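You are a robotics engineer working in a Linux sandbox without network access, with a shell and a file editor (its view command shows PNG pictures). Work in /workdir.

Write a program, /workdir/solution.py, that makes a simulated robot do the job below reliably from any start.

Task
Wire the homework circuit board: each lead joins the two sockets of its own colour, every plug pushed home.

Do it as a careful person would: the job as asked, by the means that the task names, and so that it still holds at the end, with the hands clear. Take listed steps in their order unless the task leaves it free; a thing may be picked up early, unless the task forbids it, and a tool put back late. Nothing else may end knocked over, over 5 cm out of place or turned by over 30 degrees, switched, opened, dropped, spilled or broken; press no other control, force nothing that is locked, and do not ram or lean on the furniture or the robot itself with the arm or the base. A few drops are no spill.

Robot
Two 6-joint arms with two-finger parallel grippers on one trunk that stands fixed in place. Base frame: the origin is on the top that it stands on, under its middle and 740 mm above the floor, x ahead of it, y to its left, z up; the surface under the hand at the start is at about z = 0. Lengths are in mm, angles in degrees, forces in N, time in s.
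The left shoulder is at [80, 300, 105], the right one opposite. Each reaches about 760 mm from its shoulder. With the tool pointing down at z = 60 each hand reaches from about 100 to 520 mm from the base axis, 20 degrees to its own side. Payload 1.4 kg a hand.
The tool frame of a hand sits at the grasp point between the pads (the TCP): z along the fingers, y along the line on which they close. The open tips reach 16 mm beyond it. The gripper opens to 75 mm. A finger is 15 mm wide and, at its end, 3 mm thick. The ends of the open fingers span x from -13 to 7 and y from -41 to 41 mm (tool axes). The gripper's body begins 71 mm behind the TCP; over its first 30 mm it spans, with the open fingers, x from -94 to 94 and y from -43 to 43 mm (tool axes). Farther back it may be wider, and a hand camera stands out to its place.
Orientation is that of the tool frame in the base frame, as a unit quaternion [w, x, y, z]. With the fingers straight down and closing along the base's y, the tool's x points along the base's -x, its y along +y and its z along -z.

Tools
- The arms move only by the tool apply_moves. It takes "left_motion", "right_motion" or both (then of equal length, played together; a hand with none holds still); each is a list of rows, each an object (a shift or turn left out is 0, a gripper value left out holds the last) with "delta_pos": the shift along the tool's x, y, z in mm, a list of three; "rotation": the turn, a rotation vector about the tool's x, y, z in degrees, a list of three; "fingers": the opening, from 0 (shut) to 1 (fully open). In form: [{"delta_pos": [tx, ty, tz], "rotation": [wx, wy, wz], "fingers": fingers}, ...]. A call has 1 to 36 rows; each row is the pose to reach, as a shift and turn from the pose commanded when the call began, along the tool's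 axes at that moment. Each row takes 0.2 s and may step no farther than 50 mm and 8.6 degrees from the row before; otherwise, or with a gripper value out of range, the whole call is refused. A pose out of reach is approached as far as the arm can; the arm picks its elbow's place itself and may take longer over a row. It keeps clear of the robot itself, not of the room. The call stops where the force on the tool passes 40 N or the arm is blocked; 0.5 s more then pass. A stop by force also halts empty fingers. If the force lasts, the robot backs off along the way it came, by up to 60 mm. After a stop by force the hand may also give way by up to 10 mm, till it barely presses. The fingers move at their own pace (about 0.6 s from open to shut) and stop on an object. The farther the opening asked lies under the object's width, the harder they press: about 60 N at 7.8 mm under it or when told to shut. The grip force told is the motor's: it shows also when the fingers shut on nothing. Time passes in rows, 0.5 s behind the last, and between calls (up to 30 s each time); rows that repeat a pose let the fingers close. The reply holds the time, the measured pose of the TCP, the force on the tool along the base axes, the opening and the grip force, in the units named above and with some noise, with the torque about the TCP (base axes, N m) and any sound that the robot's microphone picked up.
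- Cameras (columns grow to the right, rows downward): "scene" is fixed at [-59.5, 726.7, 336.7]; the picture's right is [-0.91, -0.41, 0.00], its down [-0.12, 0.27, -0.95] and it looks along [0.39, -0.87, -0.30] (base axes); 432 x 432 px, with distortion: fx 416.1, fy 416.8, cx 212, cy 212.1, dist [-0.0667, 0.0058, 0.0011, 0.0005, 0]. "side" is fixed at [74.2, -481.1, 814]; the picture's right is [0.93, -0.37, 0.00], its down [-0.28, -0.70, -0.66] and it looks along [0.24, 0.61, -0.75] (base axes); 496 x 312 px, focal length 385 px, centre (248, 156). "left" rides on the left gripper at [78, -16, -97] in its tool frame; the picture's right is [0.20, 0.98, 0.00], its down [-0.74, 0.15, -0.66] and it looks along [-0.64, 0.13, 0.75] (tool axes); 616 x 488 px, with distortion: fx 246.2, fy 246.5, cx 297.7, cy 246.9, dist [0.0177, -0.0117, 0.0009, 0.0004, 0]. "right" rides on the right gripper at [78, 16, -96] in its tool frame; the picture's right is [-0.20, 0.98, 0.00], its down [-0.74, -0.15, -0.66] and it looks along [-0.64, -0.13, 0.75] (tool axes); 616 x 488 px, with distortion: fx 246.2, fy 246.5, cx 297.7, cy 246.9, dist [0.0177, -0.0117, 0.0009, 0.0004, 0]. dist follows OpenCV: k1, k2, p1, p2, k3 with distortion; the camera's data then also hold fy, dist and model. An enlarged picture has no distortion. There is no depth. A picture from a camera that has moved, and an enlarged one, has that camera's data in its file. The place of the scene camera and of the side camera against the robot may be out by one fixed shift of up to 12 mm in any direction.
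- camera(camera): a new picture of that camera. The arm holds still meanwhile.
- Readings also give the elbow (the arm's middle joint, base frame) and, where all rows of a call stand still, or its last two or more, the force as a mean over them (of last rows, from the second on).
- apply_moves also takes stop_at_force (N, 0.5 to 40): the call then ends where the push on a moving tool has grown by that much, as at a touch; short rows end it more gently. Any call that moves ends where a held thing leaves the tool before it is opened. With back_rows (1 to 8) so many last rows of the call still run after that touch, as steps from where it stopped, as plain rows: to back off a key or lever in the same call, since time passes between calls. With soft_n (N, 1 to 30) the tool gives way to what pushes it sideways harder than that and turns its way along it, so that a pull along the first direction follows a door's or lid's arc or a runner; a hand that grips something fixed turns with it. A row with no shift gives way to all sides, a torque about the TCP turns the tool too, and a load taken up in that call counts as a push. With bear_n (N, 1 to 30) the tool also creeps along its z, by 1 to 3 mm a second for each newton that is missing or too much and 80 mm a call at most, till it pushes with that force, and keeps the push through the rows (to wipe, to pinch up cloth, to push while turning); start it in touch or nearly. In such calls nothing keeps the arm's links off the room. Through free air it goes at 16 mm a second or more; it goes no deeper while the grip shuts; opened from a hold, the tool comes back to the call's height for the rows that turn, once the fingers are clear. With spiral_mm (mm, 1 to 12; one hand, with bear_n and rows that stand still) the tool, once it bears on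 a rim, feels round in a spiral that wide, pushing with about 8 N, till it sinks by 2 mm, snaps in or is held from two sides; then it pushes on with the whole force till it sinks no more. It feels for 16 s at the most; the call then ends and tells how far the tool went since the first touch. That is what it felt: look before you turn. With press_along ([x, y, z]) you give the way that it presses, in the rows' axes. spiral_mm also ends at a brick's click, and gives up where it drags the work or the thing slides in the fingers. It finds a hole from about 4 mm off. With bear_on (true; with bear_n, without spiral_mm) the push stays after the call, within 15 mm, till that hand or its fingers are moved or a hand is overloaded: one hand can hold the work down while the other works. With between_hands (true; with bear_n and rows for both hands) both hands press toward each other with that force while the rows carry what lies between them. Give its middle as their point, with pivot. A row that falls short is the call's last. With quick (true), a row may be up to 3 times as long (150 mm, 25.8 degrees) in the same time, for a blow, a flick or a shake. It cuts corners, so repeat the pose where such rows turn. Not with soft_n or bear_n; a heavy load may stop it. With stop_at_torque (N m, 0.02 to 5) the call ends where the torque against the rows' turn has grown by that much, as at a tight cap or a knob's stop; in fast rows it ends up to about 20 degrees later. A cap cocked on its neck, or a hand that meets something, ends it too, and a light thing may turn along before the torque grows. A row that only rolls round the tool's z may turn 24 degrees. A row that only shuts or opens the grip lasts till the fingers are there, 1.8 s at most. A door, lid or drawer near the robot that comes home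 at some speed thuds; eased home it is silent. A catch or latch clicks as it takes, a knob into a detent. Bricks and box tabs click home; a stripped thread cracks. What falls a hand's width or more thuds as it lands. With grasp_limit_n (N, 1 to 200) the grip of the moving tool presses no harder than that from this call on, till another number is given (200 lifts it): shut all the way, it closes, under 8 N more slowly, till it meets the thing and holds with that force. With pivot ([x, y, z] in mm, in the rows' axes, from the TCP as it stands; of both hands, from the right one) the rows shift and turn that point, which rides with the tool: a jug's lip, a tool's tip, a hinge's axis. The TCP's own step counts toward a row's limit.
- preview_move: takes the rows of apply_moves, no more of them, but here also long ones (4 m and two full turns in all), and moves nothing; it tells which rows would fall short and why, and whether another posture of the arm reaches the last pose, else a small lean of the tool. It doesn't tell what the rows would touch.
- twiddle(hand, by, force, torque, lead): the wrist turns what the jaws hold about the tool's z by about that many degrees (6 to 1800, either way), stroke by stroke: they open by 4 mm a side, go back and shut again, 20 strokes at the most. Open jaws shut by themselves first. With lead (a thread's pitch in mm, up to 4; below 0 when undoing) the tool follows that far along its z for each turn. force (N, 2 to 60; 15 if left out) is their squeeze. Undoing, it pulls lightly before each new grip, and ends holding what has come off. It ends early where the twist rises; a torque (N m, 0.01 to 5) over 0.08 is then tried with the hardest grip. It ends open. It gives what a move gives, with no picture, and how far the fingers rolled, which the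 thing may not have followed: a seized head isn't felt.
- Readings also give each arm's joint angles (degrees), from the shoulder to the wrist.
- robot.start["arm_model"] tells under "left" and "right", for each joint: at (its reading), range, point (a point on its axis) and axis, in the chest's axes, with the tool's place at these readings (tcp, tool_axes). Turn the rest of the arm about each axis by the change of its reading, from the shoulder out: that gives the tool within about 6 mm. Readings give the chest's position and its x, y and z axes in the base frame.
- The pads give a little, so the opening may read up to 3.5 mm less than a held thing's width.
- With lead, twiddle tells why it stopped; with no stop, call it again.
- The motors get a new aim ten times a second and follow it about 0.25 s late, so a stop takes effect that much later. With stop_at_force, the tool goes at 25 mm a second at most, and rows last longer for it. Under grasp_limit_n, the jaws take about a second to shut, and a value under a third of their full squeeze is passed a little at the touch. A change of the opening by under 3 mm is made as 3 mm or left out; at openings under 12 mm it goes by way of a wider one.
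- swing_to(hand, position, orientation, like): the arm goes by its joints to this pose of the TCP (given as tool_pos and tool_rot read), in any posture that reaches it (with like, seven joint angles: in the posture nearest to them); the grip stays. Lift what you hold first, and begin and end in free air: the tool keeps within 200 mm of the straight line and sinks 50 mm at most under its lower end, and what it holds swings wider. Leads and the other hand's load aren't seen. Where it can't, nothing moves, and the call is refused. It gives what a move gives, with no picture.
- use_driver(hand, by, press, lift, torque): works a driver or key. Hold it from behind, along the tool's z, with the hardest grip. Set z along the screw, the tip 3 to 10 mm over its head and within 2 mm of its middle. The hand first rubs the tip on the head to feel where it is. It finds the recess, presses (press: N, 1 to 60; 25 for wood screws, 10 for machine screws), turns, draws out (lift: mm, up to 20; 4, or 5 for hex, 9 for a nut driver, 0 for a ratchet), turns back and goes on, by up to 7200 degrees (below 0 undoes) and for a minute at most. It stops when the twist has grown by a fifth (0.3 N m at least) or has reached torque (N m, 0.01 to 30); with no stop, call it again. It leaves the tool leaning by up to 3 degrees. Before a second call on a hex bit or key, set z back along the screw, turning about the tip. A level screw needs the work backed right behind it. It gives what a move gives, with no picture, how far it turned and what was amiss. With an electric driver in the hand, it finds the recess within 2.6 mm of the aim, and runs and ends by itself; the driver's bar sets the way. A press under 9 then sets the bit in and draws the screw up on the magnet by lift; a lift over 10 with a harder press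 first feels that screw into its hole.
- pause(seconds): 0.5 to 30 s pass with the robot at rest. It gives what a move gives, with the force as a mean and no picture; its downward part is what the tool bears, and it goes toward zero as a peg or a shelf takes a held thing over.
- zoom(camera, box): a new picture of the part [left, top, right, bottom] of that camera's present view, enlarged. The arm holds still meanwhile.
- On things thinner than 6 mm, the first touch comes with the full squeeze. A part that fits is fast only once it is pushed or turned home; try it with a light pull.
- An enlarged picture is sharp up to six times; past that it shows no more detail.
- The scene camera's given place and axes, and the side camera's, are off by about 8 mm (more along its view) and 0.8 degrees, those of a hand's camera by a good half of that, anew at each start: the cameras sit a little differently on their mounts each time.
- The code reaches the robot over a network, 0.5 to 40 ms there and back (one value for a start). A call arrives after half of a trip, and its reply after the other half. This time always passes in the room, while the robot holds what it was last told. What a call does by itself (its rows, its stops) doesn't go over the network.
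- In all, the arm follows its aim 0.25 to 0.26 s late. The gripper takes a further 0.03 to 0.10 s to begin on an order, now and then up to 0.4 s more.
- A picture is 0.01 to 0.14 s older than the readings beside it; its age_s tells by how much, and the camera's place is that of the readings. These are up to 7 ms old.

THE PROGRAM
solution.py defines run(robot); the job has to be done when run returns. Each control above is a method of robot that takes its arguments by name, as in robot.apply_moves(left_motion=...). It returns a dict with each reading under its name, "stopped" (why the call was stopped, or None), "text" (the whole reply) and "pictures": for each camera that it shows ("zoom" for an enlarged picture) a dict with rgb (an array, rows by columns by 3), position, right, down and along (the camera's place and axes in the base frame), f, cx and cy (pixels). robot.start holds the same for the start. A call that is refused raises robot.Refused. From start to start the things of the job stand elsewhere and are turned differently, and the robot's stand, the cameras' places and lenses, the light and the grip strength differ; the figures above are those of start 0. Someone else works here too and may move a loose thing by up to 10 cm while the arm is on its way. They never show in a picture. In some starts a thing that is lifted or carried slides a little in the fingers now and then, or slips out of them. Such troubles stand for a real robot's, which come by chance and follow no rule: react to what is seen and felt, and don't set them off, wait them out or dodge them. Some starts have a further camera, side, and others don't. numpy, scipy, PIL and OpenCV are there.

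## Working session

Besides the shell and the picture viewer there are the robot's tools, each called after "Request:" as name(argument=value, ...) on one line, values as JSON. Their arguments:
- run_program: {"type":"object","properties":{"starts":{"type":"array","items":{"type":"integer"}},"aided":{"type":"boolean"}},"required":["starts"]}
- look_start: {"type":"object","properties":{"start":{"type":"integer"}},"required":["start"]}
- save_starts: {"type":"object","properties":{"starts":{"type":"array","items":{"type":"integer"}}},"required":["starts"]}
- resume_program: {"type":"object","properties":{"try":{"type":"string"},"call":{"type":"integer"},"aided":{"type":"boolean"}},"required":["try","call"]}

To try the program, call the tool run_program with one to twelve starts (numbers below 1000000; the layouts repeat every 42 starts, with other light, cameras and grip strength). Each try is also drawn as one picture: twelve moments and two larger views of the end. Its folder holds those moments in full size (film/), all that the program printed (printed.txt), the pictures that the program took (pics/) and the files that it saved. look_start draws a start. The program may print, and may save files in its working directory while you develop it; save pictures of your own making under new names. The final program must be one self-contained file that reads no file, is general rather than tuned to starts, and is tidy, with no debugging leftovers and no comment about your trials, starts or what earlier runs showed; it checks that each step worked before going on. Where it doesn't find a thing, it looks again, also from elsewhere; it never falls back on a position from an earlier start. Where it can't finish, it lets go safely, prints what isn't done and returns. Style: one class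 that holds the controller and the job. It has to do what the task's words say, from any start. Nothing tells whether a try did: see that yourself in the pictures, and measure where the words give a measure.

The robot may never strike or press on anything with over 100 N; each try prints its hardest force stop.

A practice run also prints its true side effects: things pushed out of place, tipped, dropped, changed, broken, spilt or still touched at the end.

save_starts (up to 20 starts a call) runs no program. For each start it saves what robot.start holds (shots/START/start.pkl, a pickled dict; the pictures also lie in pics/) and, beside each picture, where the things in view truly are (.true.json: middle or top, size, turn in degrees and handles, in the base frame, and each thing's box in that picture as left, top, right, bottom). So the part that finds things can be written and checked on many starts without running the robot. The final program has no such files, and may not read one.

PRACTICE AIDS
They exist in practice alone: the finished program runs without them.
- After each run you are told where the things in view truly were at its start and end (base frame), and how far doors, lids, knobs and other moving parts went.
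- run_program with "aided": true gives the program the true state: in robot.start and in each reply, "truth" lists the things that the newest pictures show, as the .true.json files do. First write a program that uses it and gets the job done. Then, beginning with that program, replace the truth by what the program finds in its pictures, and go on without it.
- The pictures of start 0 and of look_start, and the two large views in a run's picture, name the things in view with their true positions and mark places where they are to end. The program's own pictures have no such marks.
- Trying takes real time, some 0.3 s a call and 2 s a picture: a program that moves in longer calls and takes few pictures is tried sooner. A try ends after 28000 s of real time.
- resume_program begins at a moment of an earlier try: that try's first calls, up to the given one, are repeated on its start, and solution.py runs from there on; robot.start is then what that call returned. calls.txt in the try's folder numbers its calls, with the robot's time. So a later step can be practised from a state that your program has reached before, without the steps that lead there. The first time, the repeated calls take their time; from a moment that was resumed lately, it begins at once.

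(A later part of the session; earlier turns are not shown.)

```bash
cd /workdir && cat src/80_handle.py src/70_plan.py
```

```text
    # ------------------------------------------------------------------ handling plugs

    def touch_down(self, hand, pos, rot):
        """Lowers a hand till it rests lightly on what lies at about the height of this pose."""
        self.move(hand, pos - self.UP, rot, stride=8.0)
        for depth in (6.0, 11.0, 16.0):
            height = self.pose(hand)[0][2]
            self.follow(hand, [self.solve(hand, pos - depth * self.UP, rot)[0]], start=self.aims[hand])
            if height - self.pose(hand)[0][2] < 2.5:
                break
        rest = np.r_[pos[:2], self.pose(hand)[0][2]]
        self.follow(hand, [self.solve(hand, rest, rot)[0]], start=self.aims[hand])

    def pick(self, grip):
        """Takes a lying plug between the fingertips and lifts it."""
        hand, plug = grip.hand, grip.plug

        def pose(centre, height):
            heading = self.bearing(plug.axis) + grip.flip + grip.skew
            pos, rot = self.grip_pose(centre, heading, grip.tilt, grip.ahead, grip.roll, grip.opening)
            return pos + height * self.UP, rot

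        self.park(self.other(hand))
        # Upright fingers hide the plug unless they are wide open; leaning ones stay narrow, to gather no leads.
        roomy = [opening for opening in (60.0, 46.0, 34.0) if grip.tilt < 20
                 and min(self.clearance(*pose(plug.centre, height), opening) for height in (45.0, 20.0)) > 10]
        self.travel(hand, *pose(plug.centre, 45.0), lowest=90.0, opening=max(roomy + [grip.opening]))
        view = self.close_look(hand, plug.centre, 45.0)
        seen = self.inspect(view, plug) or self.retrace(view, plug, 18)
        if abs(seen.axis @ plug.axis) < 0.9:
            raise self.Trouble(f"the {plug.colour} plug does not lie as it was seen")
        seen.axis *= np.sign(seen.axis @ plug.axis)
        plug = seen
        self.move(hand, *pose(plug.centre, 18.0), opening=grip.opening)
        view = self.close_look(hand, plug.centre, 32.0)
        plug = self.retrace(view, plug, 7)
        self.hints = [hint for hint in self.hints if np.linalg.norm(hint.centre - plug.centre) > 20]
        # The touch tells how high the table is, and so how far along the line of sight the plug lies.
        centre, sight, table = plug.centre, plug.centre - view.origin, plug.centre[2] - self.RADIUS
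        for again in range(3):
            if again:
                self.move(hand, *pose(centre, table + 7.0), stride=8.0)
            self.touch_down(hand, *pose(centre, table))
            pos, rot = self.pose(hand)
            table = pos[2] - self.fingertip_depth(rot, grip.opening)
            centre = plug.centre + 0.7 * (table + self.RADIUS - plug.centre[2]) * sight / sight[2]
            if np.linalg.norm(pose(centre, table)[0] - pos) < 3.0:
                break
        axis = self.unit(plug.axis * (1, 1, 0) @ rot * (1, 0, 1))
        self.held = self.grasp(hand, plug.colour, (centre - pos) @ rot * (1, 0, 1), axis)
        self.held.source = grip
        # After many setbacks a doubtful grip is worth a try.
        alone = self.pinch(hand) or self.setbacks[plug.colour] > 6 and self.holds_barrel(hand)
        if alone:
            self.clamp(hand)
        if not self.holds_barrel(hand):
            self.let_go()
            self.expect(plug.colour, centre)
            raise self.Trouble(f"the fingers did not close on the {plug.colour} plug")
        self.shift(hand, 45 * self.UP - 10 * self.urgent(plug) * self.panel()[1][:, 0])
        self.check_held()
        if not (alone or grip.landing):
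            raise self.Trouble(f"something is caught in the fingers with the {plug.colour} plug")

    def holds_barrel(self, hand):
        return 8.7 < self.width(hand) < 13.0

    def pinch(self, hand):
        """Shuts the jaws gently. Gives whether they hold a barrel alone, which yields less than a cord beside it."""
        self.leeway[hand] = self.LEEWAY
        for again in range(2):          # the first pinch may have to straighten the barrel
            if again:
                self.set_jaws(hand, 17.0)
            light = self.set_jaws(hand, 0.0, 6.0)
            if light < 1.5 * self.RADIUS or light - self.set_jaws(hand, 0.0, 22.0) < 1.15:
                return self.holds_barrel(hand)
        return False

    def clamp(self, hand):
        """Squeezes a pinched barrel hard. The last opening spares the cord if the barrel slips out."""
        for opening in (0.0, self.CORD_WIDTH):
            self.set_jaws(hand, opening)

    def check_held(self):
        if not self.holds_barrel(self.held.hand):
            raise self.Trouble(f"the {self.held.colour} plug has slipped")

    def expect(self, colour, point):
        """Notes that a plug should lie on the table under a point."""
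        self.hints.append(SimpleNamespace(colour=colour, centre=np.r_[point[:2], self.RADIUS], score=2.0))

    def let_go(self):
        """Opens the fingers a little and takes them off the plug."""
        hand, self.held = self.held.hand, None
        self.set_jaws(hand, 24.0)
        self.shift(hand, 30 * self.UP - 15 * self.pose(hand)[1][:, 2])

    def lay_down(self, pos, rot):
        """Lays the held plug on the table, with the tool at this pose."""
        grip = self.held
        close = np.linalg.norm((pos - grip.source.pose[0])[:2]) < 65
        self.travel(grip.hand, pos + 35 * self.UP, rot, lowest=0.0 if close else 90.0, stride=25.0)
        self.touch_down(grip.hand, pos, rot)
        self.let_go()
        self.expect(grip.colour, pos + rot @ grip.centre)

    def tug(self, colour, point):
        """Draws a lead away from a point by its cord, so that its plug comes to lie in the open."""
        grips = [grip for piece in self.find_cord(colour, point)[:48:4] for hand in self.HANDS
                 for grip in self.plan_grips(piece, hand, False) if grip.tilt < 25]
        grips.sort(key=lambda grip: grip.cost + np.linalg.norm(grip.plug.centre - point) / 25)
        grip = self.first_permitted(grips)
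        landing = grip and self.beside(grip, self.unit((grip.plug.centre - point) * (1, 1, 0)))
        if not landing:
            raise self.Trouble(f"no hand can take the {colour} cord")
        hand, (pos, rot) = grip.hand, grip.pose
        self.park(self.other(hand))
        self.travel(hand, pos + 30 * self.UP, rot, lowest=90.0, opening=grip.opening)
        self.touch_down(hand, pos, rot)
        self.held = self.grasp(hand, colour, (grip.plug.centre - pos) @ rot, grip.plug.axis @ rot)
        self.held.source = grip
        self.pinch(hand)
        if abs(self.width(hand) - self.CORD_WIDTH) > 1.2:
            self.let_go()
            raise self.Trouble(f"the fingers did not close on the {colour} cord")
        self.lay_down(*landing)

    def hold_board(self, push):
        """Presses the board down on the table with the other hand's shut fingers. Gives whether they rest on it."""
        hand, rot, corner, spot = push.holder, push.rot, self.FINGER_OUTLINE[2], self.BARE_SPOTS[push.spot]
        origin, axes = self.panel()
        planned = origin + axes @ spot - rot @ corner
        self.travel(hand, planned + 50 * self.UP, rot, lowest=150.0, opening=0.0)
        self.holder = hand
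        self.locate_socket(push.hand, push.index)
        origin, axes = self.panel()
        pos = origin + axes @ spot - rot @ corner
        if np.linalg.norm(pos - planned) > 10:
            return False
        self.move(hand, pos + 22 * self.UP, rot)
        self.touch_down(hand, pos, rot)
        rest = self.joints(hand)
        for share in (0.4, 0.7, 1.0):
            self.exert(hand, -share * push.force * rot[2], corner, rest)
            now, rot_now = self.pose(hand)
            tip = (now + rot_now @ corner - origin) @ axes
            near = min(self.box_distance(tip * (1, 1, 0) + 45 * self.UP, *box) for box in self.FITTINGS)
            if not (tip[0] > 4 and abs(tip[1]) < 167 and abs(tip[2] - spot[2]) < 10 + 10 * share and near > 2):
                self.failed_holds[hand][push.spot] += 1
                return False
        return True

    def free_board(self):
        if self.holder:
            hand, self.holder = self.holder, None
            self.relax(hand)
            self.shift(hand, 30 * self.UP)
            self.park(hand)

    def locate_socket(self, hand, index):
        """Looks at the panel, which may have been moved, and gives the place and the inward axis of a socket."""
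        view = self.snap(hand)
        self.loosen_panel(3.0, 1.0)
        fit = self.see_panel(view)
        if fit is None:
            raise self.Trouble("the panel is not to be seen")
        return self.seen_socket(view, fit, index), view.axes @ fit.axes[:, 0]

    def offset(self, grip, socket):
        """Where the tip of the held plug is, from a socket, in the panel's axes."""
        pos, rot = self.pose(grip.hand)
        return (pos + rot @ self.tip(grip) - socket) @ self.panel()[1]

    def pin_aims(self, push, places, force, leans=(0.0, 0.0, 0.0)):
        """Joint aims that press the tip of the held plug along its axis with a force, at these places and leans."""
        grip = self.held
        places, leans = np.broadcast_arrays(places, leans)
        rot = self.socket_pose(grip, places, 0.0, push.roll)[1]
        rot = self.turn(leans) @ self.align(rot @ grip.axis, push.inward) @ rot
        joints = self.solve(grip.hand, places - rot @ self.tip(grip), rot)[0]
        return joints + self.strain(grip.hand, joints, force * grip.axis, self.tip(grip))

    def spiral(self, radius, count, phase=0.0):
        """Vectors in the panel's plane that circle in from a radius to nothing."""
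        angles = phase + 0.62 * np.arange(count)
        circle = np.stack([0 * angles, np.cos(angles), np.sin(angles)], -1) @ self.panel()[1].T
        return np.linspace(radius, 0, count)[:, None] * circle

    def bring_to_socket(self):
        """Carries the held plug in front of a free socket of its colour, and gives the plan for pushing it in."""
        grip, hand = self.held, self.held.hand
        self.see_held(grip)
        for _ in range(3):
            holds = self.hold_options(self.other(hand))
            plans = [self.plan_push(grip, index, holds) for index in self.free_sockets(grip.colour)]
            if not any(plans):
                raise self.Trouble(f"the {grip.colour} plug cannot be pushed in as it is held")
            push = min(filter(None, plans), key=lambda plan: plan.cost + plan.overhang)
            planned = self.socket(push.index)
            stands = [self.socket_pose(grip, planned + rise * self.UP, gap, push.roll, dip)
                      for gap, rise, dip in ((70, 8, 30), (55, 5, 30), (45, 0, 35), (45, 15, 20), (30, 15, 0))]
            stand = next((stand for stand in stands if self.solve(hand, *stand)[1] > 3), stands[-1])
            self.travel(hand, *stand, lowest=90.0, stride=25.0)
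            self.check_held()
            slid = self.see_held(grip)
            if np.linalg.norm(self.locate_socket(hand, push.index)[0] - planned) < 10 and slid < 7:
                return push
        raise self.Trouble("the board or the held plug keeps moving")

    def touch_panel(self, push):
        """Sets the pin on the panel just above its socket. Gives the place aimed at and that of the hole."""
        grip, hand = self.held, self.held.hand
        socket = self.socket(push.index)
        for gap, rise, touch in ((26.0, 2.0, False), (13.0, 6.0, True), (13.0, 11.0, True)):
            self.move(hand, *self.socket_pose(grip, socket + rise * self.UP, gap, push.roll), stride=8.0)
            self.check_held()
            self.see_held(grip)
            planned = socket
            socket, push.inward = self.locate_socket(hand, push.index)
            if np.linalg.norm(socket - planned) > 20:
                raise self.Trouble("the board has moved")
            if not touch:
                continue
            place = socket + rise * self.UP
            self.follow(hand, [self.pin_aims(push, place, force) for force in (0.0, self.FEEL_FORCE)], stride=6.0)
            socket, push.inward = self.locate_socket(hand, push.index)
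            depth = self.offset(grip, socket)[0]
            if depth > 9.0:
                self.draw_back(push, socket)
                raise self.Trouble(f"the pin of the {grip.colour} plug did not meet the panel")
            if depth < 3.5 or rise > 10:
                break
            self.draw_back(push, socket)        # the pin may have slipped into the hole: touch higher up
        # The camera tells the tip's direction well but its distance badly; the touch supplies that.
        sight = self.pose(hand)[1] @ (self.tip(grip) - self.camera_in_tool(hand)[0])
        return place, socket + sight / (sight @ push.inward) * depth

    def feel_for_hole(self, push, place, hole):
        """Rubs the pin round on the panel in shrinking spirals till it sinks in. Gives whether it did."""
        grip, axes = self.held, self.panel()[1]
        for radius in (2.5, 4.0, 5.5, 7.0, 9.0):
            place = place - axes @ (self.offset(grip, hole) * (0, 1, 1))
            places = place + self.spiral(radius, 22, radius)
            self.play(grip.hand, self.pin_aims(push, places, self.FEEL_FORCE), self.aims[grip.hand])
            if self.offset(grip, hole)[0] > 2.7:
                return True
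        return False

    def plug_in(self, push):
        """Guides the pin of the held plug into its socket and pushes it home, or as far as it will go."""
        grip = self.held
        for _ in range(2):
            place, hole = self.touch_panel(push)
            if not self.feel_for_hole(push, place, hole):
                self.draw_back(push, hole)
                continue
            grip.index = push.index
            if self.push_home(push, hole):
                return
            self.draw_back(push, hole)
            self.check_held()
            if self.offset(grip, self.locate_socket(grip.hand, push.index)[0])[0] > 0:
                self.relax(grip.hand)           # it sticks in the socket
                return
            grip.index = None
        raise self.Trouble(f"the {grip.colour} plug did not go into its socket")

    def draw_back(self, push, hole):
        """Takes the pin straight back from the panel, or out of its socket."""
        grip, normal = self.held, self.panel()[1][:, 0]
        pos, rot = self.pose(grip.hand)
        tip = pos + rot @ self.tip(grip)
        if self.offset(grip, hole)[0] > 3.0:
            self.follow(grip.hand, [self.pin_aims(push, tip, -4.0)], stride=10.0, start=self.aims[grip.hand])
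        self.follow(grip.hand, [self.pin_aims(push, tip - 30 * normal, 0.0)], stride=10.0, start=self.aims[grip.hand])

    def wobble(self, push, place, force):
        """Presses the held plug toward a place with a force, rocking it a little against the friction."""
        hand, aims = self.held.hand, self.pin_aims(push, place, force, self.spiral(2.5, 16, force))
        lead_in = self.sample_path(hand, [self.aims[hand], aims[0]], 12.0)
< truncated lines 281-292 >
...ull + 0.35 * force + 1.5
            enough = board_slid or force > most or np.linalg.norm(self.reading[hand + "_ft_force"]) > 30
            if enough or self.clicked or depth > before + 7.0:
                break
        if not enough:                  # the snap comes a little before the barrel meets the panel
            self.wobble(push, home, min(force + 1.5, most))
        self.relax(hand)
        if self.clicked:
            return True
        self.see_held(grip)
        miss = self.offset(grip, self.locate_socket(hand, push.index)[0]) - (full, 0, 0)
        return self.holds_barrel(hand) and (np.abs(miss) < (7, 4, 5)).all()

    # ------------------------------------------------------------------ planning

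    def free_sockets(self, colour):
        return [i for i, name in enumerate(self.SOCKET_COLOURS) if name == colour and i not in self.seated]

    def lead_in_fingers(self, tilt):
        """How far the middle of a gripped barrel should lie ahead of the TCP."""
        return 2.5 + 0.25 * np.clip(tilt, -15.0, self.PUSH_TILT)

    @staticmethod
    def grasp(hand, colour, centre, axis):
        """A plug in a hand's tool frame, its axis as taken, the edges seen of it since and the socket it is in."""
        return SimpleNamespace(hand=hand, colour=colour, centre=centre, axis=axis, taken_axis=axis, edges=[],
                               index=None)

    def usual_grip(self, hand, colour):
        """A plug as it is taken for pushing."""
        rot = self.attitude(0, self.PUSH_TILT)
        centre = (self.lead_in_fingers(self.PUSH_TILT), 0, self.RADIUS - self.fingertip_depth(rot)) @ rot
        return self.grasp(hand, colour, centre, rot[0])

    def socket_pose(self, grip, socket, gap, roll, dip=0.0):
        """The tool's pose with the pin of a held plug a gap in front of a socket, dipping by an angle."""
        axes = self.panel()[1]
        rot = self.attitude(self.state[-1], np.degrees(np.arctan2(grip.axis[2], -grip.axis[0])), roll)
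        rot = self.turn(dip * axes[:, 1]) @ self.align(rot @ grip.axis, axes[:, 0]) @ rot
        return socket - gap * axes[:, 0] - rot @ self.tip(grip), rot

    def hold_options(self, hand):
        """All the ways in which a hand can press on a bare place of the board's top."""
        origin, axes = self.panel()
        spot, heading, tilt = self.combinations(range(len(self.BARE_SPOTS)), range(-120, 121, 15), range(4, 61, 8))
        spot, rot, corner = spot.astype(int), self.attitude(heading, tilt), self.FINGER_OUTLINE[2]
        pos = origin + self.BARE_SPOTS[spot] @ axes.T - rot @ corner
        gap = self.clearance(pos, rot, 0.0, body=False)
        good = (gap > 6) & (self.clearance(pos + 8 * self.UP, rot, 0.0) > 4)
        spot, tilt, pos, rot, gap = spot[good], tilt[good], pos[good], rot[good], gap[good]
        joints, room = self.solve(hand, pos, rot)
        force = np.minimum(self.strength(hand, joints, -rot[:, 2], corner), self.HOLD_FORCE)
        loaded = joints + self.strain(hand, joints, -force[:, None] * rot[:, 2], corner)
        room = np.minimum.reduce([room, self.room(hand, loaded), self.solve(hand, pos + 50 * self.UP, rot)[1] + 2])
        cost = ((self.HOLD_FORCE - force) / 5 + tilt / 90 + np.maximum(12 - room, 0) / 10 + np.maximum(12 - gap, 0) / 5
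                - self.BARE_SPOTS[spot, 0] / 30 + np.maximum(40 - joints[:, 4], 0) / 20
                + 2 * self.failed_holds[hand][spot])
        good = room > 3
        return SimpleNamespace(hand=hand, spot=spot[good], rot=rot[good], joints=joints[good], loaded=loaded[good],
                               force=force[good], cost=cost[good])

    def plan_push(self, grip, index, holds):
        """The best way for one hand to push a plug into a socket while the other holds the board, or None."""
        hand, best = grip.hand, None
        under = self.socket(index) - 25 * self.panel()[1][:, 0]
        overhang = sum(max(70 - np.linalg.norm((hint.centre - under)[:2]), 0) for hint in self.hints) / 10
        for roll in (0.0, -15.0, 15.0, -30.0, 30.0):
            poses = [self.socket_pose(grip, self.socket(index), gap, roll) for gap in (self.FRONT - self.TIP, 25.0)]
            joints, room = self.solve(hand, *map(np.array, zip(*poses)))
            loaded = joints[0] + self.strain(hand, joints[0], 22.0 * grip.axis, self.tip(grip))
            room = min(room.min(), self.room(hand, loaded))
            if room < 3 or self.clearance(*poses[0], 12.0) < -4 or not len(holds.cost):
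                continue
            gaps = np.min([self.arm_gap(holds.hand, mine, theirs) for mine, theirs in
                           ((holds.joints, joints[0]), (holds.joints, joints[1]), (holds.loaded, loaded))], axis=0)
            costs = (holds.cost + np.abs(self.BARE_SPOTS[holds.spot, 1] - self.SOCKETS[index, 1]) / 60 + abs(roll) / 40
                     + np.maximum(45 - gaps, 0) / 10 + max(12 - room, 0) / 6 + np.where(gaps > 18, 0, np.inf))
            choice = costs.argmin()
            if costs[choice] < (best.cost if best else np.inf):
                best = SimpleNamespace(hand=hand, index=index, roll=roll, cost=costs[choice], holder=holds.hand,
                                       spot=holds.spot[choice], rot=holds.rot[choice], force=holds.force[choice],
                                       overhang=overhang)
        return best

    def plan_pushes(self, colour):
        """For each hand that can do it, its best push into a free socket of a colour."""
        pushes = {}
        for hand in self.HANDS:
            holds = self.hold_options(self.other(hand))
            plans = [self.plan_push(self.usual_grip(hand, colour), index, holds) for index in self.free_sockets(colour)]
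            if any(plans):
                pushes[hand] = min(filter(None, plans), key=lambda plan: plan.cost)
        return pushes

    def fingertip_depth(self, rot, opening=0.0):
        """How far the lowest fingertip lies under the TCP."""
        return opening / 2 * np.abs(rot[..., 2, 1]) - (rot[..., 2, :] @ self.FINGER_OUTLINE[:3].T).min(-1)

    def grip_pose(self, centre, heading, tilt, ahead, roll=0.0, opening=0.0):
        """The tool's pose round a lying barrel, with a fingertip on the table."""
        rot = self.attitude(heading, tilt, roll)
        height = self.fingertip_depth(rot, opening)
        aside = (self.RADIUS - height) * np.tan(np.radians(roll))
        pos = (centre - np.asarray(ahead)[..., None] * self.towards(heading)
               + aside[..., None] * self.towards(heading + 90))
        pos[..., 2] = height
        return pos, rot

    def grip_cost(self, hand, pos, rot, opening, least_gap):
        """How cramped the joints and the hand are at these grip poses and above them; infinite where too much so."""
        room = np.minimum(self.solve(hand, pos, rot)[1], self.solve(hand, pos + 45 * self.UP, rot)[1])
        gap = np.minimum(self.clearance(pos, rot, opening), self.clearance(pos + 45 * self.UP, rot, opening))
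        above = (self.hull_points(pos, rot, opening)[..., 2] - self.hull[:, 3])[..., self.hull[:, 2] < -40].min(-1)
        costs = (np.maximum(10 - room, 0) / 6 + np.maximum(10 - gap, 0) / 4
                 + np.maximum(45 - self.foot_gap(pos, rot), 0) / 20)
        return np.where((room > 3) & (gap > least_gap) & (above > 8), costs, np.inf)

    def crowding(self, plug, pos, rot, opening):
        """How much of the table that the fingertips land on and sweep is taken up by other things."""
        along, across = self.combinations(np.linspace(-2, 6, 5), (-1, -0.85, -0.7, -0.55, 0.55, 0.7, 0.85, 1))
        corner = (pos + rot @ self.FINGER_OUTLINE[2]) * (1, 1, 0) + 2 * self.UP
        side = rot[:, None, :, 1]
        points = (corner[:, None] + along[:, None] * np.cross(side, self.UP)
                  + np.multiply.outer(opening / 2 + 4, across)[..., None] * side)
        sight = self.unit(plug.view.origin - points)
        own = self.segment_distance(points + sight * (4 / sight[..., 2:]), plug, -22, 14) < 7.5
        levels = np.max([self.level(plug.view, colour, points)[0] for colour in plug.view.maps], axis=0)
        return np.where(own, 0, levels).mean(-1)

    def plan_grips(self, plug, hand, odd):
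        """The ways in which a hand can take a lying plug, the best first. Odd ones are askew, or lean far."""
        if odd:
            choices = (-25, -12, 2, 12, 22, 35, 44), 0, (19,), (-40, -20, 0, 20, 40), (-20, 0, 20)
        else:
            choices = (2, 12, 22, 30, 35, 40), (-3, 0, 2), (19, 25), 0, 0
        flip, tilt, offset, width, skew, roll = self.combinations((0, 180), *choices)
        heading, ahead = self.bearing(plug.axis) + flip + skew, self.lead_in_fingers(tilt) + offset
        opening = width + 0.4 * np.abs(skew)
        pos, rot = self.grip_pose(plug.centre, heading, tilt, ahead, roll, opening)
        direct = (flip == 0) & (tilt + 1.5 * offset >= 30) & (not odd)
        costs = (self.grip_cost(hand, pos, rot, opening, 2.0) + 8 * self.crowding(plug, pos, rot, opening)
                 + np.abs(offset) / 10 + (width < 25) * 0.3 + np.abs(skew) / 40 + np.abs(roll) / 20
                 + np.where(direct, np.abs(tilt - self.PUSH_TILT) / 15, np.abs(tilt) / 40)
                 + self.dice.random(len(tilt)) * min(self.setbacks[plug.colour], 4) / 2)
        return [SimpleNamespace(hand=hand, plug=plug, flip=flip[i], skew=skew[i], tilt=tilt[i], roll=roll[i],
                                ahead=ahead[i], opening=opening[i], pose=(pos[i], rot[i]), direct=direct[i],
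                                cost=costs[i], landing=None) for i in np.argsort(costs) if np.isfinite(costs[i])]

    def clutter(self, points):
        """The cost of laying a plug at these points for the leads near them."""
        taken = cv2.dilate(np.uint8(self.mess > 0.4), np.ones((3, 3)))
        free = np.minimum(cv2.distanceTransform(1 - taken, cv2.DIST_L2, 5), 100) * self.CELL
        return np.maximum(40 - self.sample(free, (points - self.table_grid[0, 0])[:, 1::-1] / self.CELL), 0) / 7

    def beside(self, grip, way=(0.0, 0.0, 0.0)):
        """The pose for laying a thing unturned on a free place near where it was taken, best along a way, or None."""
        distance, bearing = self.combinations((30, 45, 60), range(0, 360, 20))
        shifts = distance[:, None] * self.towards(bearing)
        centre, pos, rot = grip.plug.centre + shifts, grip.pose[0] + shifts, np.array([grip.pose[1]] * len(shifts))
        costs = (self.grip_cost(grip.hand, pos, rot, 25.0, 2.0) + self.clutter(centre) + distance / 40
                 + np.maximum(65 - self.obstacle_distance(centre), 0) / 15 + self.dice.random(len(shifts))
                 - shifts @ way / 12)
        return (pos[costs.argmin()], grip.pose[1]) if np.isfinite(costs.min()) else None

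    def landings(self, plug, pushes):
        """Free places and headings for a plug, from which a hand can take it for pushing, with their costs."""
        x, y, heading = self.combinations(range(150, 520, 35), range(-270, 430, 35), range(-120, 121, 20))
        centre = np.stack([x, y, 0 * x + self.RADIUS], -1)
        origin, axes = self.panel()
        good = (self.obstacle_distance(centre) > 65) & ((centre - origin) @ axes[:, 0] < -40)
        for index in self.seated:
            if self.SOCKET_COLOURS[index] == plug.colour:
                good &= np.linalg.norm(centre - self.socket(index), axis=1) < 0.75 * self.CORD_LENGTH
        centre, heading = centre[good], heading[good]
        costs = np.full(len(heading), np.inf)
        for hand, push in pushes.items():
            poses = [self.grip_pose(centre, heading + spring, self.PUSH_TILT, 10.0) for spring in (-25, 25)]
            room = np.min([np.minimum(self.solve(hand, *pose)[1], self.foot_gap(*pose) / 3) for pose in poses], axis=0)
            costs = np.minimum(costs, np.where(room > 0, np.maximum(14 - room, 0) / 6 + push.cost / 3, np.inf))
        good = np.isfinite(costs)
        costs += self.clutter(centre) + np.linalg.norm(centre - plug.centre, axis=1) / 120
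        return centre[good], heading[good], costs[good]

    def plan_landing(self, grip, landings):
        """Completes a grip with the best place where the hand can lay the plug down. Gives whether there is one."""
        centre, heading, costs = landings
        if not len(costs):
            return False
        turn = self.wrap(heading - self.bearing(grip.plug.axis))
        heading = heading + np.clip(0.2 * turn, -20, 20)        # the cord springs part of the way back
        pos, rot = self.grip_pose(centre, heading + grip.flip, grip.tilt, grip.ahead)
        costs = (costs + np.abs(turn) / 90 + self.grip_cost(grip.hand, pos, rot, 25.0, 15.0)
                 + self.dice.random(len(costs)) * min(self.setbacks[grip.plug.colour], 4) / 2)
        for best in np.argsort(costs)[:8]:
            if np.isfinite(costs[best]) and self.permitted(grip.hand, pos[best], rot[best]):
                grip.landing, grip.cost = (pos[best], rot[best]), grip.cost + costs[best]
                return True
        return False

    def first_permitted(self, grips):
        """The first grip, of a few with different attitudes, that the robot lets its hand come down to."""
        tried = set()
        for grip in grips:
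            attitude = grip.hand, id(grip.plug), grip.flip, grip.skew, grip.tilt, grip.roll
            if attitude not in tried and len(tried) < 12:
                tried.add(attitude)
                if self.permitted(grip.hand, *grip.pose):
                    return grip
        return None

    def plan(self, plugs):
        """The best grip on one of these plugs: to push it in, or to lay it down afresh where that keeps failing."""
        colour = plugs[0].colour
        pushes, landings, possible = self.plan_pushes(colour), {}, []
        if not pushes:
            raise self.Trouble(f"no hand can reach a free {colour} socket")
        for odd in (False, True):
            lists = [self.plan_grips(plug, hand, odd) for plug in plugs for hand in self.HANDS]
            direct = [grip for grips in lists for grip in grips if grip.direct and grip.hand in pushes]
            best = self.first_permitted(sorted(direct, key=lambda grip: grip.cost + pushes[grip.hand].cost / 3))
            if best and self.strikes[colour] % 4 < 2:
                return best
            for grips, flip in ((grips, flip) for grips in lists for flip in (0, 180)):
                grip = self.first_permitted(grip for grip in grips if grip.flip == flip and not (best and grip.direct))
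                if grip and id(grip.plug) not in landings:
                    landings[id(grip.plug)] = self.landings(grip.plug, pushes)
                if grip and self.plan_landing(grip, landings[id(grip.plug)]):
                    possible.append(grip)
            if best or possible and (odd or self.setbacks[colour] < 2):
                return min(possible, key=lambda grip: grip.cost, default=best)
        return None
```

```bash
cd /workdir && cat src/55_close.py src/60_find.py; cat src/50_plugs.py
```

```text
    # ------------------------------------------------------------------ close looks

    def contrast(self, view, cores, outward, blur=0.35):
        """How sharply the picture changes across a barrel's skin, outward from these points on its axis."""
        inner, outer = (self.sample(view.smooth, self.project(view, cores + (self.RADIUS - 0.1 + shift) * outward))
                        for shift in (-blur, blur))
        step = np.linalg.norm(inner - outer, axis=-1)
        return (step / (step + 0.25)).mean(-1)

    def rim(self, view, centres, axes, angles):
        """The middles of barrel ends and the directions to their rims, at angles from the side toward the camera."""
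        side = self.unit(np.cross(axes, view.origin - centres))[..., None, :]
        angles = np.radians(angles)[:, None]
        return centres[..., None, :], np.cos(angles) * np.cross(side, axes[..., None, :]) + np.sin(angles) * side

    def edge_score(self, view, centres, axes, blur):
        """How sharply the picture changes across the sides and the end rims of barrels at these poses."""
        side = self.unit(np.cross(axes, view.origin - centres))[..., None, :]
        axes, centres = axes[..., None, :], centres[..., None, :]
        along = np.linspace(-12, 12, 13)[:, None]
        cores, outward = [centres + along * axes] * 2, [side + 0 * along, -side + 0 * along]
        for end in (self.FRONT, self.REAR):
            facing = end * ((view.origin - centres - end * axes) * axes).sum(-1, keepdims=True) > 0
            angles = np.radians(np.linspace(-1, 1, 13))[:, None] * np.where(facing, 130, 70)
            cores.append(centres + end * axes + 0 * angles)
            outward.append(np.cos(angles) * np.cross(side, axes) + np.sin(angles) * side)
        return self.contrast(view, np.concatenate(cores, -2), np.concatenate(outward, -2), blur)

    def retrace(self, view, plug, reach):
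        """Finds a lying plug again near where it was seen, by its edges, which show in the hand's shadow too."""
        centre, heading = np.r_[plug.centre[:2], self.RADIUS], self.bearing(plug.axis)
        sight = (centre - view.origin) / (centre - view.origin)[2]
        for span, rises, swing, blur in ((np.arange(-reach, reach + 1), 0, 5, 0.8),
                                         (np.linspace(-1, 1, 9), np.arange(-4, 11), 2, 0.4),
                                         (np.linspace(-0.3, 0.3, 7), np.linspace(-1, 1, 9), 1, 0.25)):
            x, y, rise, yaw = self.combinations(span, span, rises, (-swing, 0, swing))
            centres, axes = centre + np.stack([x, y, 0 * x], -1) + np.outer(rise, sight), self.towards(heading + yaw)
            scores = self.edge_score(view, centres, axes, blur)
            if blur > 0.5:
                scores += 0.5 * self.outline_score(view, plug.colour, centres, axes)
            centre, heading = centres[scores.argmax()], heading + yaw[scores.argmax()]
        if scores.max() < 0.4:
            raise self.Trouble(f"the {plug.colour} plug is not where it was seen")
        return SimpleNamespace(colour=plug.colour, centre=centre, axis=self.towards(heading))

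    def see_held(self, grip):
        """Measures how the plug lies between the fingers. Gives how far its pin was off the expected place."""
        pos, rot = self.pose(grip.hand)
        view = self.close_look(grip.hand, pos + rot @ grip.centre, 26.0, board=False)
        pos, rot = view.tool
        axis, side, tip = rot @ grip.axis, rot[:, 1], self.tip(grip)
        rear = expected = pos + rot @ grip.centre + self.REAR * axis
        sight = self.unit(rear - view.origin)
        ways = np.array([self.unit(np.cross(sight, side)), side, sight])
        for steps in ((np.arange(-9, 9, 0.3), np.arange(-1.8, 1.9, 0.3), (-3, 0, 3)),
                      (np.arange(-0.4, 0.41, 0.1), np.arange(-0.4, 0.41, 0.1), range(-2, 3))):
            trials = rear + np.stack(self.combinations(*steps), -1) @ ways
            doubt = 0.012 * np.linalg.norm((trials - expected) @ ways.T / (2.5, 1, 2.5), axis=1)
            contrast = self.contrast(view, *self.rim(view, trials, axis, np.arange(-150, 151, 10)))
            rear = trials[(contrast - doubt).argmax()]
        if grip.edges and abs((rear - expected) @ ways[0]) < 0.6:
            rear = expected
        else:
            grip.edges = []
        # The front end is the first sharp edge along the barrel's back that stays put from look to look.
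        axes = self.turn(np.outer(np.arange(-7, -48, -0.25), side)) @ self.unit(sight - side * (sight @ side))
        cores, outward = self.rim(view, rear + (self.FRONT - self.REAR) * axes, axes, np.arange(-45, 46, 5))
        contrast = self.contrast(view, cores, outward)
        colour = self.level(view, grip.colour, cores + (self.RADIUS - 0.8) * outward)[0].max(-1)
        grip.edges.append([contrast - np.r_[contrast[:8], contrast[:-8]], np.minimum(colour, 0.1)])
        sharpness, colour = (np.mean(grip.edges, axis=0) + np.median(grip.edges, axis=0)) / 2
        passed = np.r_[np.zeros(10), np.maximum.accumulate(sharpness)[:-10]]
        doubt = np.minimum(1.5 * np.linalg.norm(axes - rot @ grip.taken_axis, axis=1), 0.3)
        axis = axes[(sharpness + 1.5 * colour - 0.7 * np.maximum(passed, 0.12) - doubt).argmax()]
        grip.centre, grip.axis = (rear - self.REAR * axis - pos) @ rot, axis @ rot
        return np.linalg.norm(self.tip(grip) - tip)

    def standoff(self, view, panel_fit, index):
        """How far the plug in a socket stands off the panel, by a close look; None if no plug is seen."""
        socket, axes = self.seen_socket(view, panel_fit, index), view.axes @ panel_fit.axes
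        view = self.close_look(view.hand, socket - 20 * axes[:, 0], 40.0, board=False)
        gap, across, yaw = self.combinations(np.arange(-1.5, 15, 0.25), np.arange(-1, 1.1, 0.5), range(-4, 5, 2))
        axis = self.unit(axes[:, 0] + np.outer(np.radians(yaw), axes[:, 1]))
        centre = socket - (gap + self.FRONT)[:, None] * axis + np.outer(across, axes[:, 1])
        outline = self.outline_score(view, self.SOCKET_COLOURS[index], centre, axis)
        front, rear = (self.contrast(view, *self.rim(view, centre + end * axis, axis, np.arange(-arc, arc + 1, 10)))
                       for end, arc in ((self.FRONT, 60), (self.REAR, 130)))
        best = (outline + front + 2 * rear).argmax()
        return gap[best] if outline[best] > 0.3 else None

    def seen_socket(self, view, panel_fit, index):
        """The place of a socket as a view shows it, which is truer near the hand than the calibration is."""
        if panel_fit is None:
            return self.socket(index)
        return view.origin + view.axes @ (panel_fit.origin + panel_fit.axes @ self.SOCKETS[index])

    # ------------------------------------------------------------------ finding plugs

    def overlook(self, point, height=150.0, whim=0.0):
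        """Takes a camera to where it looks steeply down on a point, and gives its view. Whim varies the stand."""
        heading, tilt, lower, ahead = self.combinations(range(-150, 151, 15), (3, 12), (0, 25, 50), (55, 85, 120))
        rot = self.attitude(heading, tilt)
        pos = point * (1, 1, 0) - ahead[:, None] * self.towards(heading) - rot @ (78, 0, -97) * (1, 1, 0)
        pos[:, 2] = height - lower
        costs = (np.abs(heading - self.state[-1]) / 60 + tilt / 15 + lower / 40 + np.abs(ahead - 85) / 60
                 + whim * self.dice.random(len(tilt)))
        costs = np.where(self.clearance(pos, rot, self.FULL_OPENING) > 18, costs, np.inf)
        costs = [np.where(self.solve(hand, pos, rot)[1] > 4, costs + 0.8 * self.parked(hand), np.inf)
                 for hand in self.HANDS]
        side, best = np.unravel_index(np.argmin(costs), np.shape(costs))
        if not np.isfinite(costs[side][best]):
            return None
        hand = self.HANDS[side]
        self.park(self.other(hand))
        route = self.route_to(hand, self.solve(hand, pos[best], rot[best])[0], 100.0, self.FULL_OPENING)
        if route is None:
            return None
        self.glide(hand, route, 35.0, self.FULL_OPENING)
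        view = self.snap(hand)
        self.loosen_panel(2.0, 0.7)
        self.see_panel(view)
        return view

    def note_table(self, view):
        """Renews the map of the table and the hints at plugs wherever a view shows the table well."""
        self.paint(view, view.origin[2])

        def shown(points):
            return self.level(view, "black", points)[1] & (self.unit(view.origin - points)[..., 2] > 0.55)

        levels = [self.level(view, colour, self.table_grid + 2 * self.UP)[0] for colour in view.maps]
        self.mess = np.where(shown(self.table_grid), np.max(levels, axis=0), self.mess)
        found = self.spot_plugs(view)
        self.hints = found + [hint for hint in self.hints if not shown(hint.centre[None])[0] and not any(
            plug.colour == hint.colour and np.linalg.norm(plug.centre - hint.centre) < 20 for plug in found)]
        return found

    def inspect(self, view, hint):
        """The plug that a close look shows near a hint, or None."""
        plugs = [plug for plug in self.spot_plugs(view, [hint.colour])
                 if plug.score > 0.65 and np.linalg.norm(plug.centre - hint.centre) < 28]
        return min(plugs, key=lambda plug: np.linalg.norm(plug.centre - hint.centre), default=None)

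    def cord_pieces(self, view, colour):
        """The straight pieces of a cord with no other lead beside them, put on the table and described like plugs."""
        self.note_table(view)
        level, shown = self.level(view, colour, self.table_grid + 2 * self.UP)
        cells, pieces = self.table_grid[shown & (level > 0.6)], []
        for cell in cells[::max(len(cells) // 400, 4)]:
            near = cells[np.linalg.norm(cells - cell, axis=1) < 14]
            spread, ways = np.linalg.eigh(np.cov(near.T, bias=True))
            across = near.mean(0) + np.outer(np.arange(-15, 16), np.cross(self.UP, ways[:, 2]))
            if spread[1] < 5 and spread[2] > 45 and not self.covered(view, colour, across).any():
                pieces.append(SimpleNamespace(colour=colour, centre=near.mean(0), axis=ways[:, 2], view=view))
        return pieces

    def overhung(self, point):
        """Whether the cord of a plug in a socket may hang over a point of the table."""
        origin, axes = self.panel()
        ahead, along, _ = (point - origin) @ axes
        return ahead > -130 and any(abs(along - self.SOCKETS[index, 1]) < 20 for index in self.seated)

    def find_cord(self, colour, point):
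        """Free pieces of a cord on the table, as two views agree on their places; the nearest to a point first."""
        views = [self.overlook(point + self.panel()[1] @ (-60, aside, 0), whim=1.0) for aside in (-40, 40)]
        first, second = (self.cord_pieces(view, colour) if view else [] for view in views)
        pieces = [piece for piece in second if not self.overhung(piece.centre)
                  and any(np.linalg.norm(piece.centre - seen.centre) < 6 for seen in first)]
        return sorted(pieces, key=lambda piece: np.linalg.norm(piece.centre - point))

    def urgent(self, plug):
        """Whether a loose plug should go first, as it lies where one in a socket could come to hang over it."""
        origin, axes = self.panel()
        return self.setbacks[plug.colour] < 2 and bool((np.abs((plug.centre - origin) @ axes)[:2] < (70, 190)).all())

    def survey_foot(self):
        """Looks for plugs all along the foot of the panel."""
        for along in (-120, 0, 120):
            origin, axes = self.panel()
            view = self.overlook(origin + axes @ (-45, along, 0))
            if view:
                self.note_table(view)

    def search_points(self):
        """Places to look down on, one after another, so that the whole table is seen."""
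        origin, axes = self.panel()
        before = [origin + axes @ (-120, along, 0) for along in (90, -110)]
        beside = [origin + axes @ (30, along, 0) for along in (260, -260)]
        spread = [(200, 180, 0), (230, -90, 0), (300, 350, 0), (330, -240, 0), (110, 110, 0), (110, -110, 0)]
        return before + [np.array(point, float) for point in spread] + beside

    def find_plugs(self, colour):
        """Looks round till it has seen loose plugs of a colour from close by, or the whole table and the sockets."""
        points, visited = self.search_points(), []
        while True:
            hinted = [hint for hint in self.hints if hint.colour == colour
                      and sum(np.linalg.norm(hint.centre - seen) < 45 for seen in visited) < 2]
            hint = max(hinted, key=lambda hint: hint.score + 3 * self.urgent(hint), default=None)
            if not (hint or points):
                for index in self.free_sockets(colour):
                    self.check_sockets([index])
                return []
            visited.append(hint.centre if hint else points.pop(0) * (1, 1, 0))
            view = self.overlook(visited[-1], whim=min(len(visited) - 1 + self.setbacks[colour], 3) / 2)
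            if view is None:
                continue
            near = [seen for seen in self.note_table(view)
                    if seen.colour == colour and self.unit(view.origin - seen.centre)[2] > 0.7]
            if hint and all(np.linalg.norm(seen.centre - hint.centre) > 28 for seen in near):
                near.append(hint)
            plugs = [self.inspect(self.close_look(view.hand, seen.centre, 55.0), seen)
                     for seen in sorted(near, key=lambda seen: -seen.score)[:4]]
            self.hints = [old for old in self.hints if not any(old is seen for seen in near)]
            plugs = sorted(filter(None, plugs), key=lambda plug: -plug.score)[:len(self.free_sockets(colour))]
            self.hints += plugs
            if plugs:
                return plugs

    # ------------------------------------------------------------------ seeing plugs

    def hidden(self, view, board=True):
        """The pixels taken up by the hand's own fingers, and by the board and the other arm."""
        pos, rot = view.tool
        pad = self.FINGER_OUTLINE[:5]
        root = np.array([(6, 0, -10.5), (6, 7.2, -10.5), (-29.2, 0, -14), (-29.2, 8, -14), (6, 0, -52), (6, 26, -52),
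                         (-60, 0, -45), (-60, 45, -45)])
        solids = [pos + ((part + (0, view.opening / 2, 0)) * (1, side, 1)) @ rot.T
                  for part in (pad, root) for side in (-1, 1)]
        solids.append(pos + self.corners((-95, -80, -71), (0, 80, -56)) @ rot.T)
        if board:
            origin, axes = self.panel()
            boxes = [((0, -171, -44), (100, 171, 37))] + self.FITTINGS + self.plug_boxes()
            solids += [origin + self.corners(low, high) @ axes.T for low, high in boxes]
            other = self.other(view.hand)
            solids += [centre + self.corners([-radius] * 3, [radius] * 3)
                       for centre, radius in zip(*self.arm_balls(other, self.joints(other)))]
        mask = np.zeros(view.rgb.shape[:2], np.uint8)
        for solid in solids:
            local = (np.linspace(solid[:, None], solid, 8).reshape(-1, 3) - view.origin) @ view.axes
            local = local[local[:, 2] > 0.3 * np.linalg.norm(local, axis=1)]
            if len(local) > 2:
                cv2.fillConvexPoly(mask, cv2.convexHull(np.int32(self.pixels(view, local))), 1)
        return cv2.dilate(mask, np.ones((int(view.lens[0, 0] / 60),) * 2, np.uint8)) > 0

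    @staticmethod
    def corners(low, high):
        return np.array(np.meshgrid(*zip(low, high)), float).reshape(3, -1).T

    def paint(self, view, distance, board=True):
        """Gives a view maps of how much each pixel looks like each lead (0 to 1), and of what is hidden."""
        scale = view.lens[0, 0] / distance
        log = cv2.GaussianBlur(view.log, (0, 0), 0.5 + 0.12 * scale)
        tint, hidden, window = self.tint(log)[..., :2], self.hidden(view, board), (int(26 * scale) | 1,) * 2
        dark = cv2.morphologyEx(np.where(hidden, 0, log[..., 0]), cv2.MORPH_CLOSE, np.ones(window)) - log[..., 0]
        pale = ~hidden & (np.abs(tint - (0.1, -0.2)) < 0.3).all(-1) & (dark < 0.4)
        weight = pale.astype(np.float32)[..., None] + np.zeros(2, np.float32)
        usual = np.median(tint[pale], axis=0) if pale.any() else np.zeros(2, np.float32)
        ground = (cv2.blur(tint * weight, window) + 0.05 * usual) / (cv2.blur(weight, window) + 0.05)
        red, blue = np.moveaxis(tint - ground, -1, 0)
        maps = {"yellow": (-blue - 0.18) / 0.5, "red": (red - 0.3) / 0.55, "blue": (blue - red - 0.4) / 0.8}
        maps = {name: np.clip(level, 0, 1) for name, level in maps.items()}
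        # Black plastic is greyer than a shadow on the table, as well as darker.
        black = np.minimum((dark + 4 * np.minimum(blue - red, 0.25) - 0.55) / 0.9, (dark - 0.15) / 0.4)
        fringe = np.ones((2 * int(1 + 0.3 * scale) + 1,) * 2)
        maps["black"] = np.clip(black, 0, 1) * np.clip(1.3 - 3 * cv2.dilate(sum(maps.values()), fringe), 0, 1)
        glint = cv2.getStructuringElement(cv2.MORPH_ELLIPSE, (int(3.5 * scale) | 1,) * 2)
        view.maps = {name: cv2.morphologyEx(level, cv2.MORPH_CLOSE, glint) for name, level in maps.items()}
        view.covers = {name: cv2.dilate(sum(maps.values()) - level, fringe) for name, level in maps.items()}
        view.smooth = log
        view.hidden, view.pale = hidden.astype(np.float32), pale.astype(np.float32)
        return view

    def silhouette(self, centre, axis, eye):
        """Points on the outline of barrels as seen from the eye, and the outward directions there."""
        side = self.unit(np.cross(axis, eye - centre))[..., None, :]
        axis, centre = axis[..., None, :], centre[..., None, :]
        near = np.cross(side, axis)
        along = np.linspace(-12, 12, 9)[:, None]
        points = [centre + along * axis + sign * self.RADIUS * side for sign in (-1, 1)]
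        normals = [sign * side + 0 * along for sign in (-1, 1)]
        for end, angles in ((self.FRONT, np.linspace(-60, 60, 7)), (self.REAR, [-66, -54, -42, 42, 54, 66])):
            angles = np.radians(angles)[:, None]
            sight = self.unit(eye - centre - end * axis)
            facing = (sight * axis).sum(-1, keepdims=True) * np.sign(end)
            bulge = -near * np.where(facing > 0, 1, -1)
            points.append(centre + end * axis + (self.RADIUS - 0.3) * (np.sin(angles) * side + np.cos(angles) * bulge))
            normals.append(self.unit(np.sin(angles) * np.abs(facing) * side
                                     + np.cos(angles) * np.sign(end) * np.cross(sight, side)))
        return np.concatenate(points, -2), np.concatenate(normals, -2)

    def level(self, view, colour, points):
        """How much the view shows a colour at these points, and whether it can tell."""
        pixels = self.project(view, points)
        shown = self.inside(view, pixels) & (self.sample(view.hidden, pixels) < 0.5)
        return self.sample(view.maps[colour], pixels), shown

    def covered(self, view, colour, points):
        """Whether the view shows another lead at these points, in place of the one of this colour."""
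        pixels = self.project(view, points)
        return (self.sample(view.covers[colour], pixels) > 0.6) & (self.sample(view.maps[colour], pixels) < 0.4)

    def outline_score(self, view, colour, centres, axes):
        """How well the outlines of barrels at these poses match the view."""
        points, normals = self.silhouette(centres, axes, view.origin)
        inner, seen = self.level(view, colour, points - 1.8 * normals)
        outer, free = self.level(view, colour, points + 1.8 * normals)
        seen &= ~self.covered(view, colour, points - 1.8 * normals)
        return np.where(seen & free, inner - outer, 0.3).mean(-1)

    def plug_score(self, view, colour, centre, axis):
        """How well plugs at these poses match the view: by their outline, and by a cord at the rear alone."""
        score = self.outline_score(view, colour, centre, axis)
        side = self.unit(np.cross(axis, view.origin - centre))
        centre, axis, side = (vector[..., None, None, :] for vector in (centre, axis, side))
        along, across = np.array([18, 21, 25, 30, 36, 42])[:, None, None], np.arange(-3, 4, 1.5)[:, None]
        for sign in (-1, 1):
            level, seen = self.level(view, colour, centre + sign * along * axis + across * side)
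            score -= 0.3 * sign * np.where(seen, level, 0.4).max(-1).mean(-1)
        return score

    def fit_plug(self, view, colour, centre, axis):
        """Fits the outline of a plug that lies on the table, or on a cord, near this pose."""
        heading, start = self.bearing(axis), np.r_[centre[:2], self.RADIUS]

        def place(change):
            return start + change[:3], self.unit(self.towards(heading + change[3]) + self.UP * np.radians(change[4]))

        change, prior = np.zeros(5), np.diag(np.array([10, 10, 0.7, 20, 1.5]) ** -2)
        for reach in (4.0, 2.5, 1.5):
            points, normals = self.silhouette(*place(change), view.origin)
            offsets = np.linspace(-reach - 0.8, reach + 0.8, 2 * int(5 * reach) + 9)
            levels, seen = self.level(view, colour, points[:, None] + offsets[:, None] * normals[:, None])
            seen &= ~self.covered(view, colour, points - 0.8 * normals)[:, None]
            drop = (levels[:, :-8] - levels[:, 8:]) * seen[:, :-8] * seen[:, 8:]
            drop *= 1 - 0.3 * np.abs(offsets[4:-4]) / reach
            close = np.abs(np.arange(drop.shape[1]) - drop.argmax(1)[:, None]) <= 6
            weights = np.maximum(drop - 0.6 * drop.max(1, keepdims=True), 0) * close + 1e-9
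            sights = self.unit(points + (weights @ offsets[4:-4] / weights.sum(1))[:, None] * normals - view.origin)
            across = self.unit(normals - sights * (normals * sights).sum(1, keepdims=True))
            found = drop.max(1) > 0.2
            for step in range(3):
                miss, jac = self.jacobian(lambda c: ((self.silhouette(*place(c), view.origin)[0] - view.origin)
                                                     * across).sum(1), change)
                weights = 4 * found / (1 + (miss / max(0.6, reach / (1 + step))) ** 2) ** 2
                information = jac.T @ (jac * weights[:, None]) + prior
                change -= np.linalg.solve(information, jac.T @ (weights * miss) + prior @ change)
        centre, axis = place(change)
        found &= np.abs(miss) < max(0.9, 1.4 * np.linalg.norm(centre - view.origin) / view.lens[0, 0])
        return SimpleNamespace(colour=colour, centre=centre, axis=axis, view=view, support=found.mean(),
                               score=self.plug_score(view, colour, centre, axis),
                               visible=seen[:, len(offsets) // 2].mean())

    def match_plug(self, view, colour, seed):
        """The lying plug that best fits the view round a point, or None if none fits well."""
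        heading, along, across = self.combinations(range(0, 360, 10), range(-12, 13, 2), np.arange(-3, 4, 1.5))
        axes = self.towards(heading)
        centres = seed + along[:, None] * axes + across[:, None] * np.cross(self.UP, axes)
        best = self.plug_score(view, colour, centres, axes).argmax()
        plug = self.fit_plug(view, colour, centres[best], axes[best])
        ring = self.project(view, plug.centre + 24 * self.towards(np.arange(0.0, 360, 15)))
        on_table = self.sample(view.pale + 0.5 * view.hidden, ring).mean() > 0.3
        return plug if on_table and plug.score > 0.5 and plug.support > max(0.45, 0.6 * plug.visible) else None

    def spot_plugs(self, view, colours=None):
        """All plugs that lie on the table in a view."""
        found, grid = [], self.table_grid + self.RADIUS * self.UP
        unfit = (self.unit(view.origin - self.table_grid)[..., 2] < 0.33) | (self.obstacle_distance(grid) < 6)
        for colour in colours or view.maps:
            level, seen = self.level(view, colour, grid)
            depth = cv2.distanceTransform(np.uint8(seen & (level > 0.4)), cv2.DIST_L2, 5) * self.CELL
            depth[unfit] = 0
            for _ in range(8):
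                if depth.max() < 4.0:
                    break
                seed = grid[np.unravel_index(depth.argmax(), depth.shape)]
                depth[np.linalg.norm(grid - seed, axis=-1) < 7] = 0
                plug = self.match_plug(view, colour, seed)
                if plug and all(self.segment_distance(plug.centre, other, -22, 22) > 9 for other in found):
                    depth[self.segment_distance(grid, plug, -18, 18) < 8] = 0
                    found.append(plug)
        return found

    def tip(self, plug):
        return plug.centre + self.TIP * plug.axis

    @staticmethod
    def segment_distance(points, plug, rear, front):
        """Distance from points to a stretch of a plug's axis."""
        along = np.clip((points - plug.centre) @ plug.axis, rear, front)
        return np.linalg.norm(points - plug.centre - along[..., None] * plug.axis, axis=-1)
```

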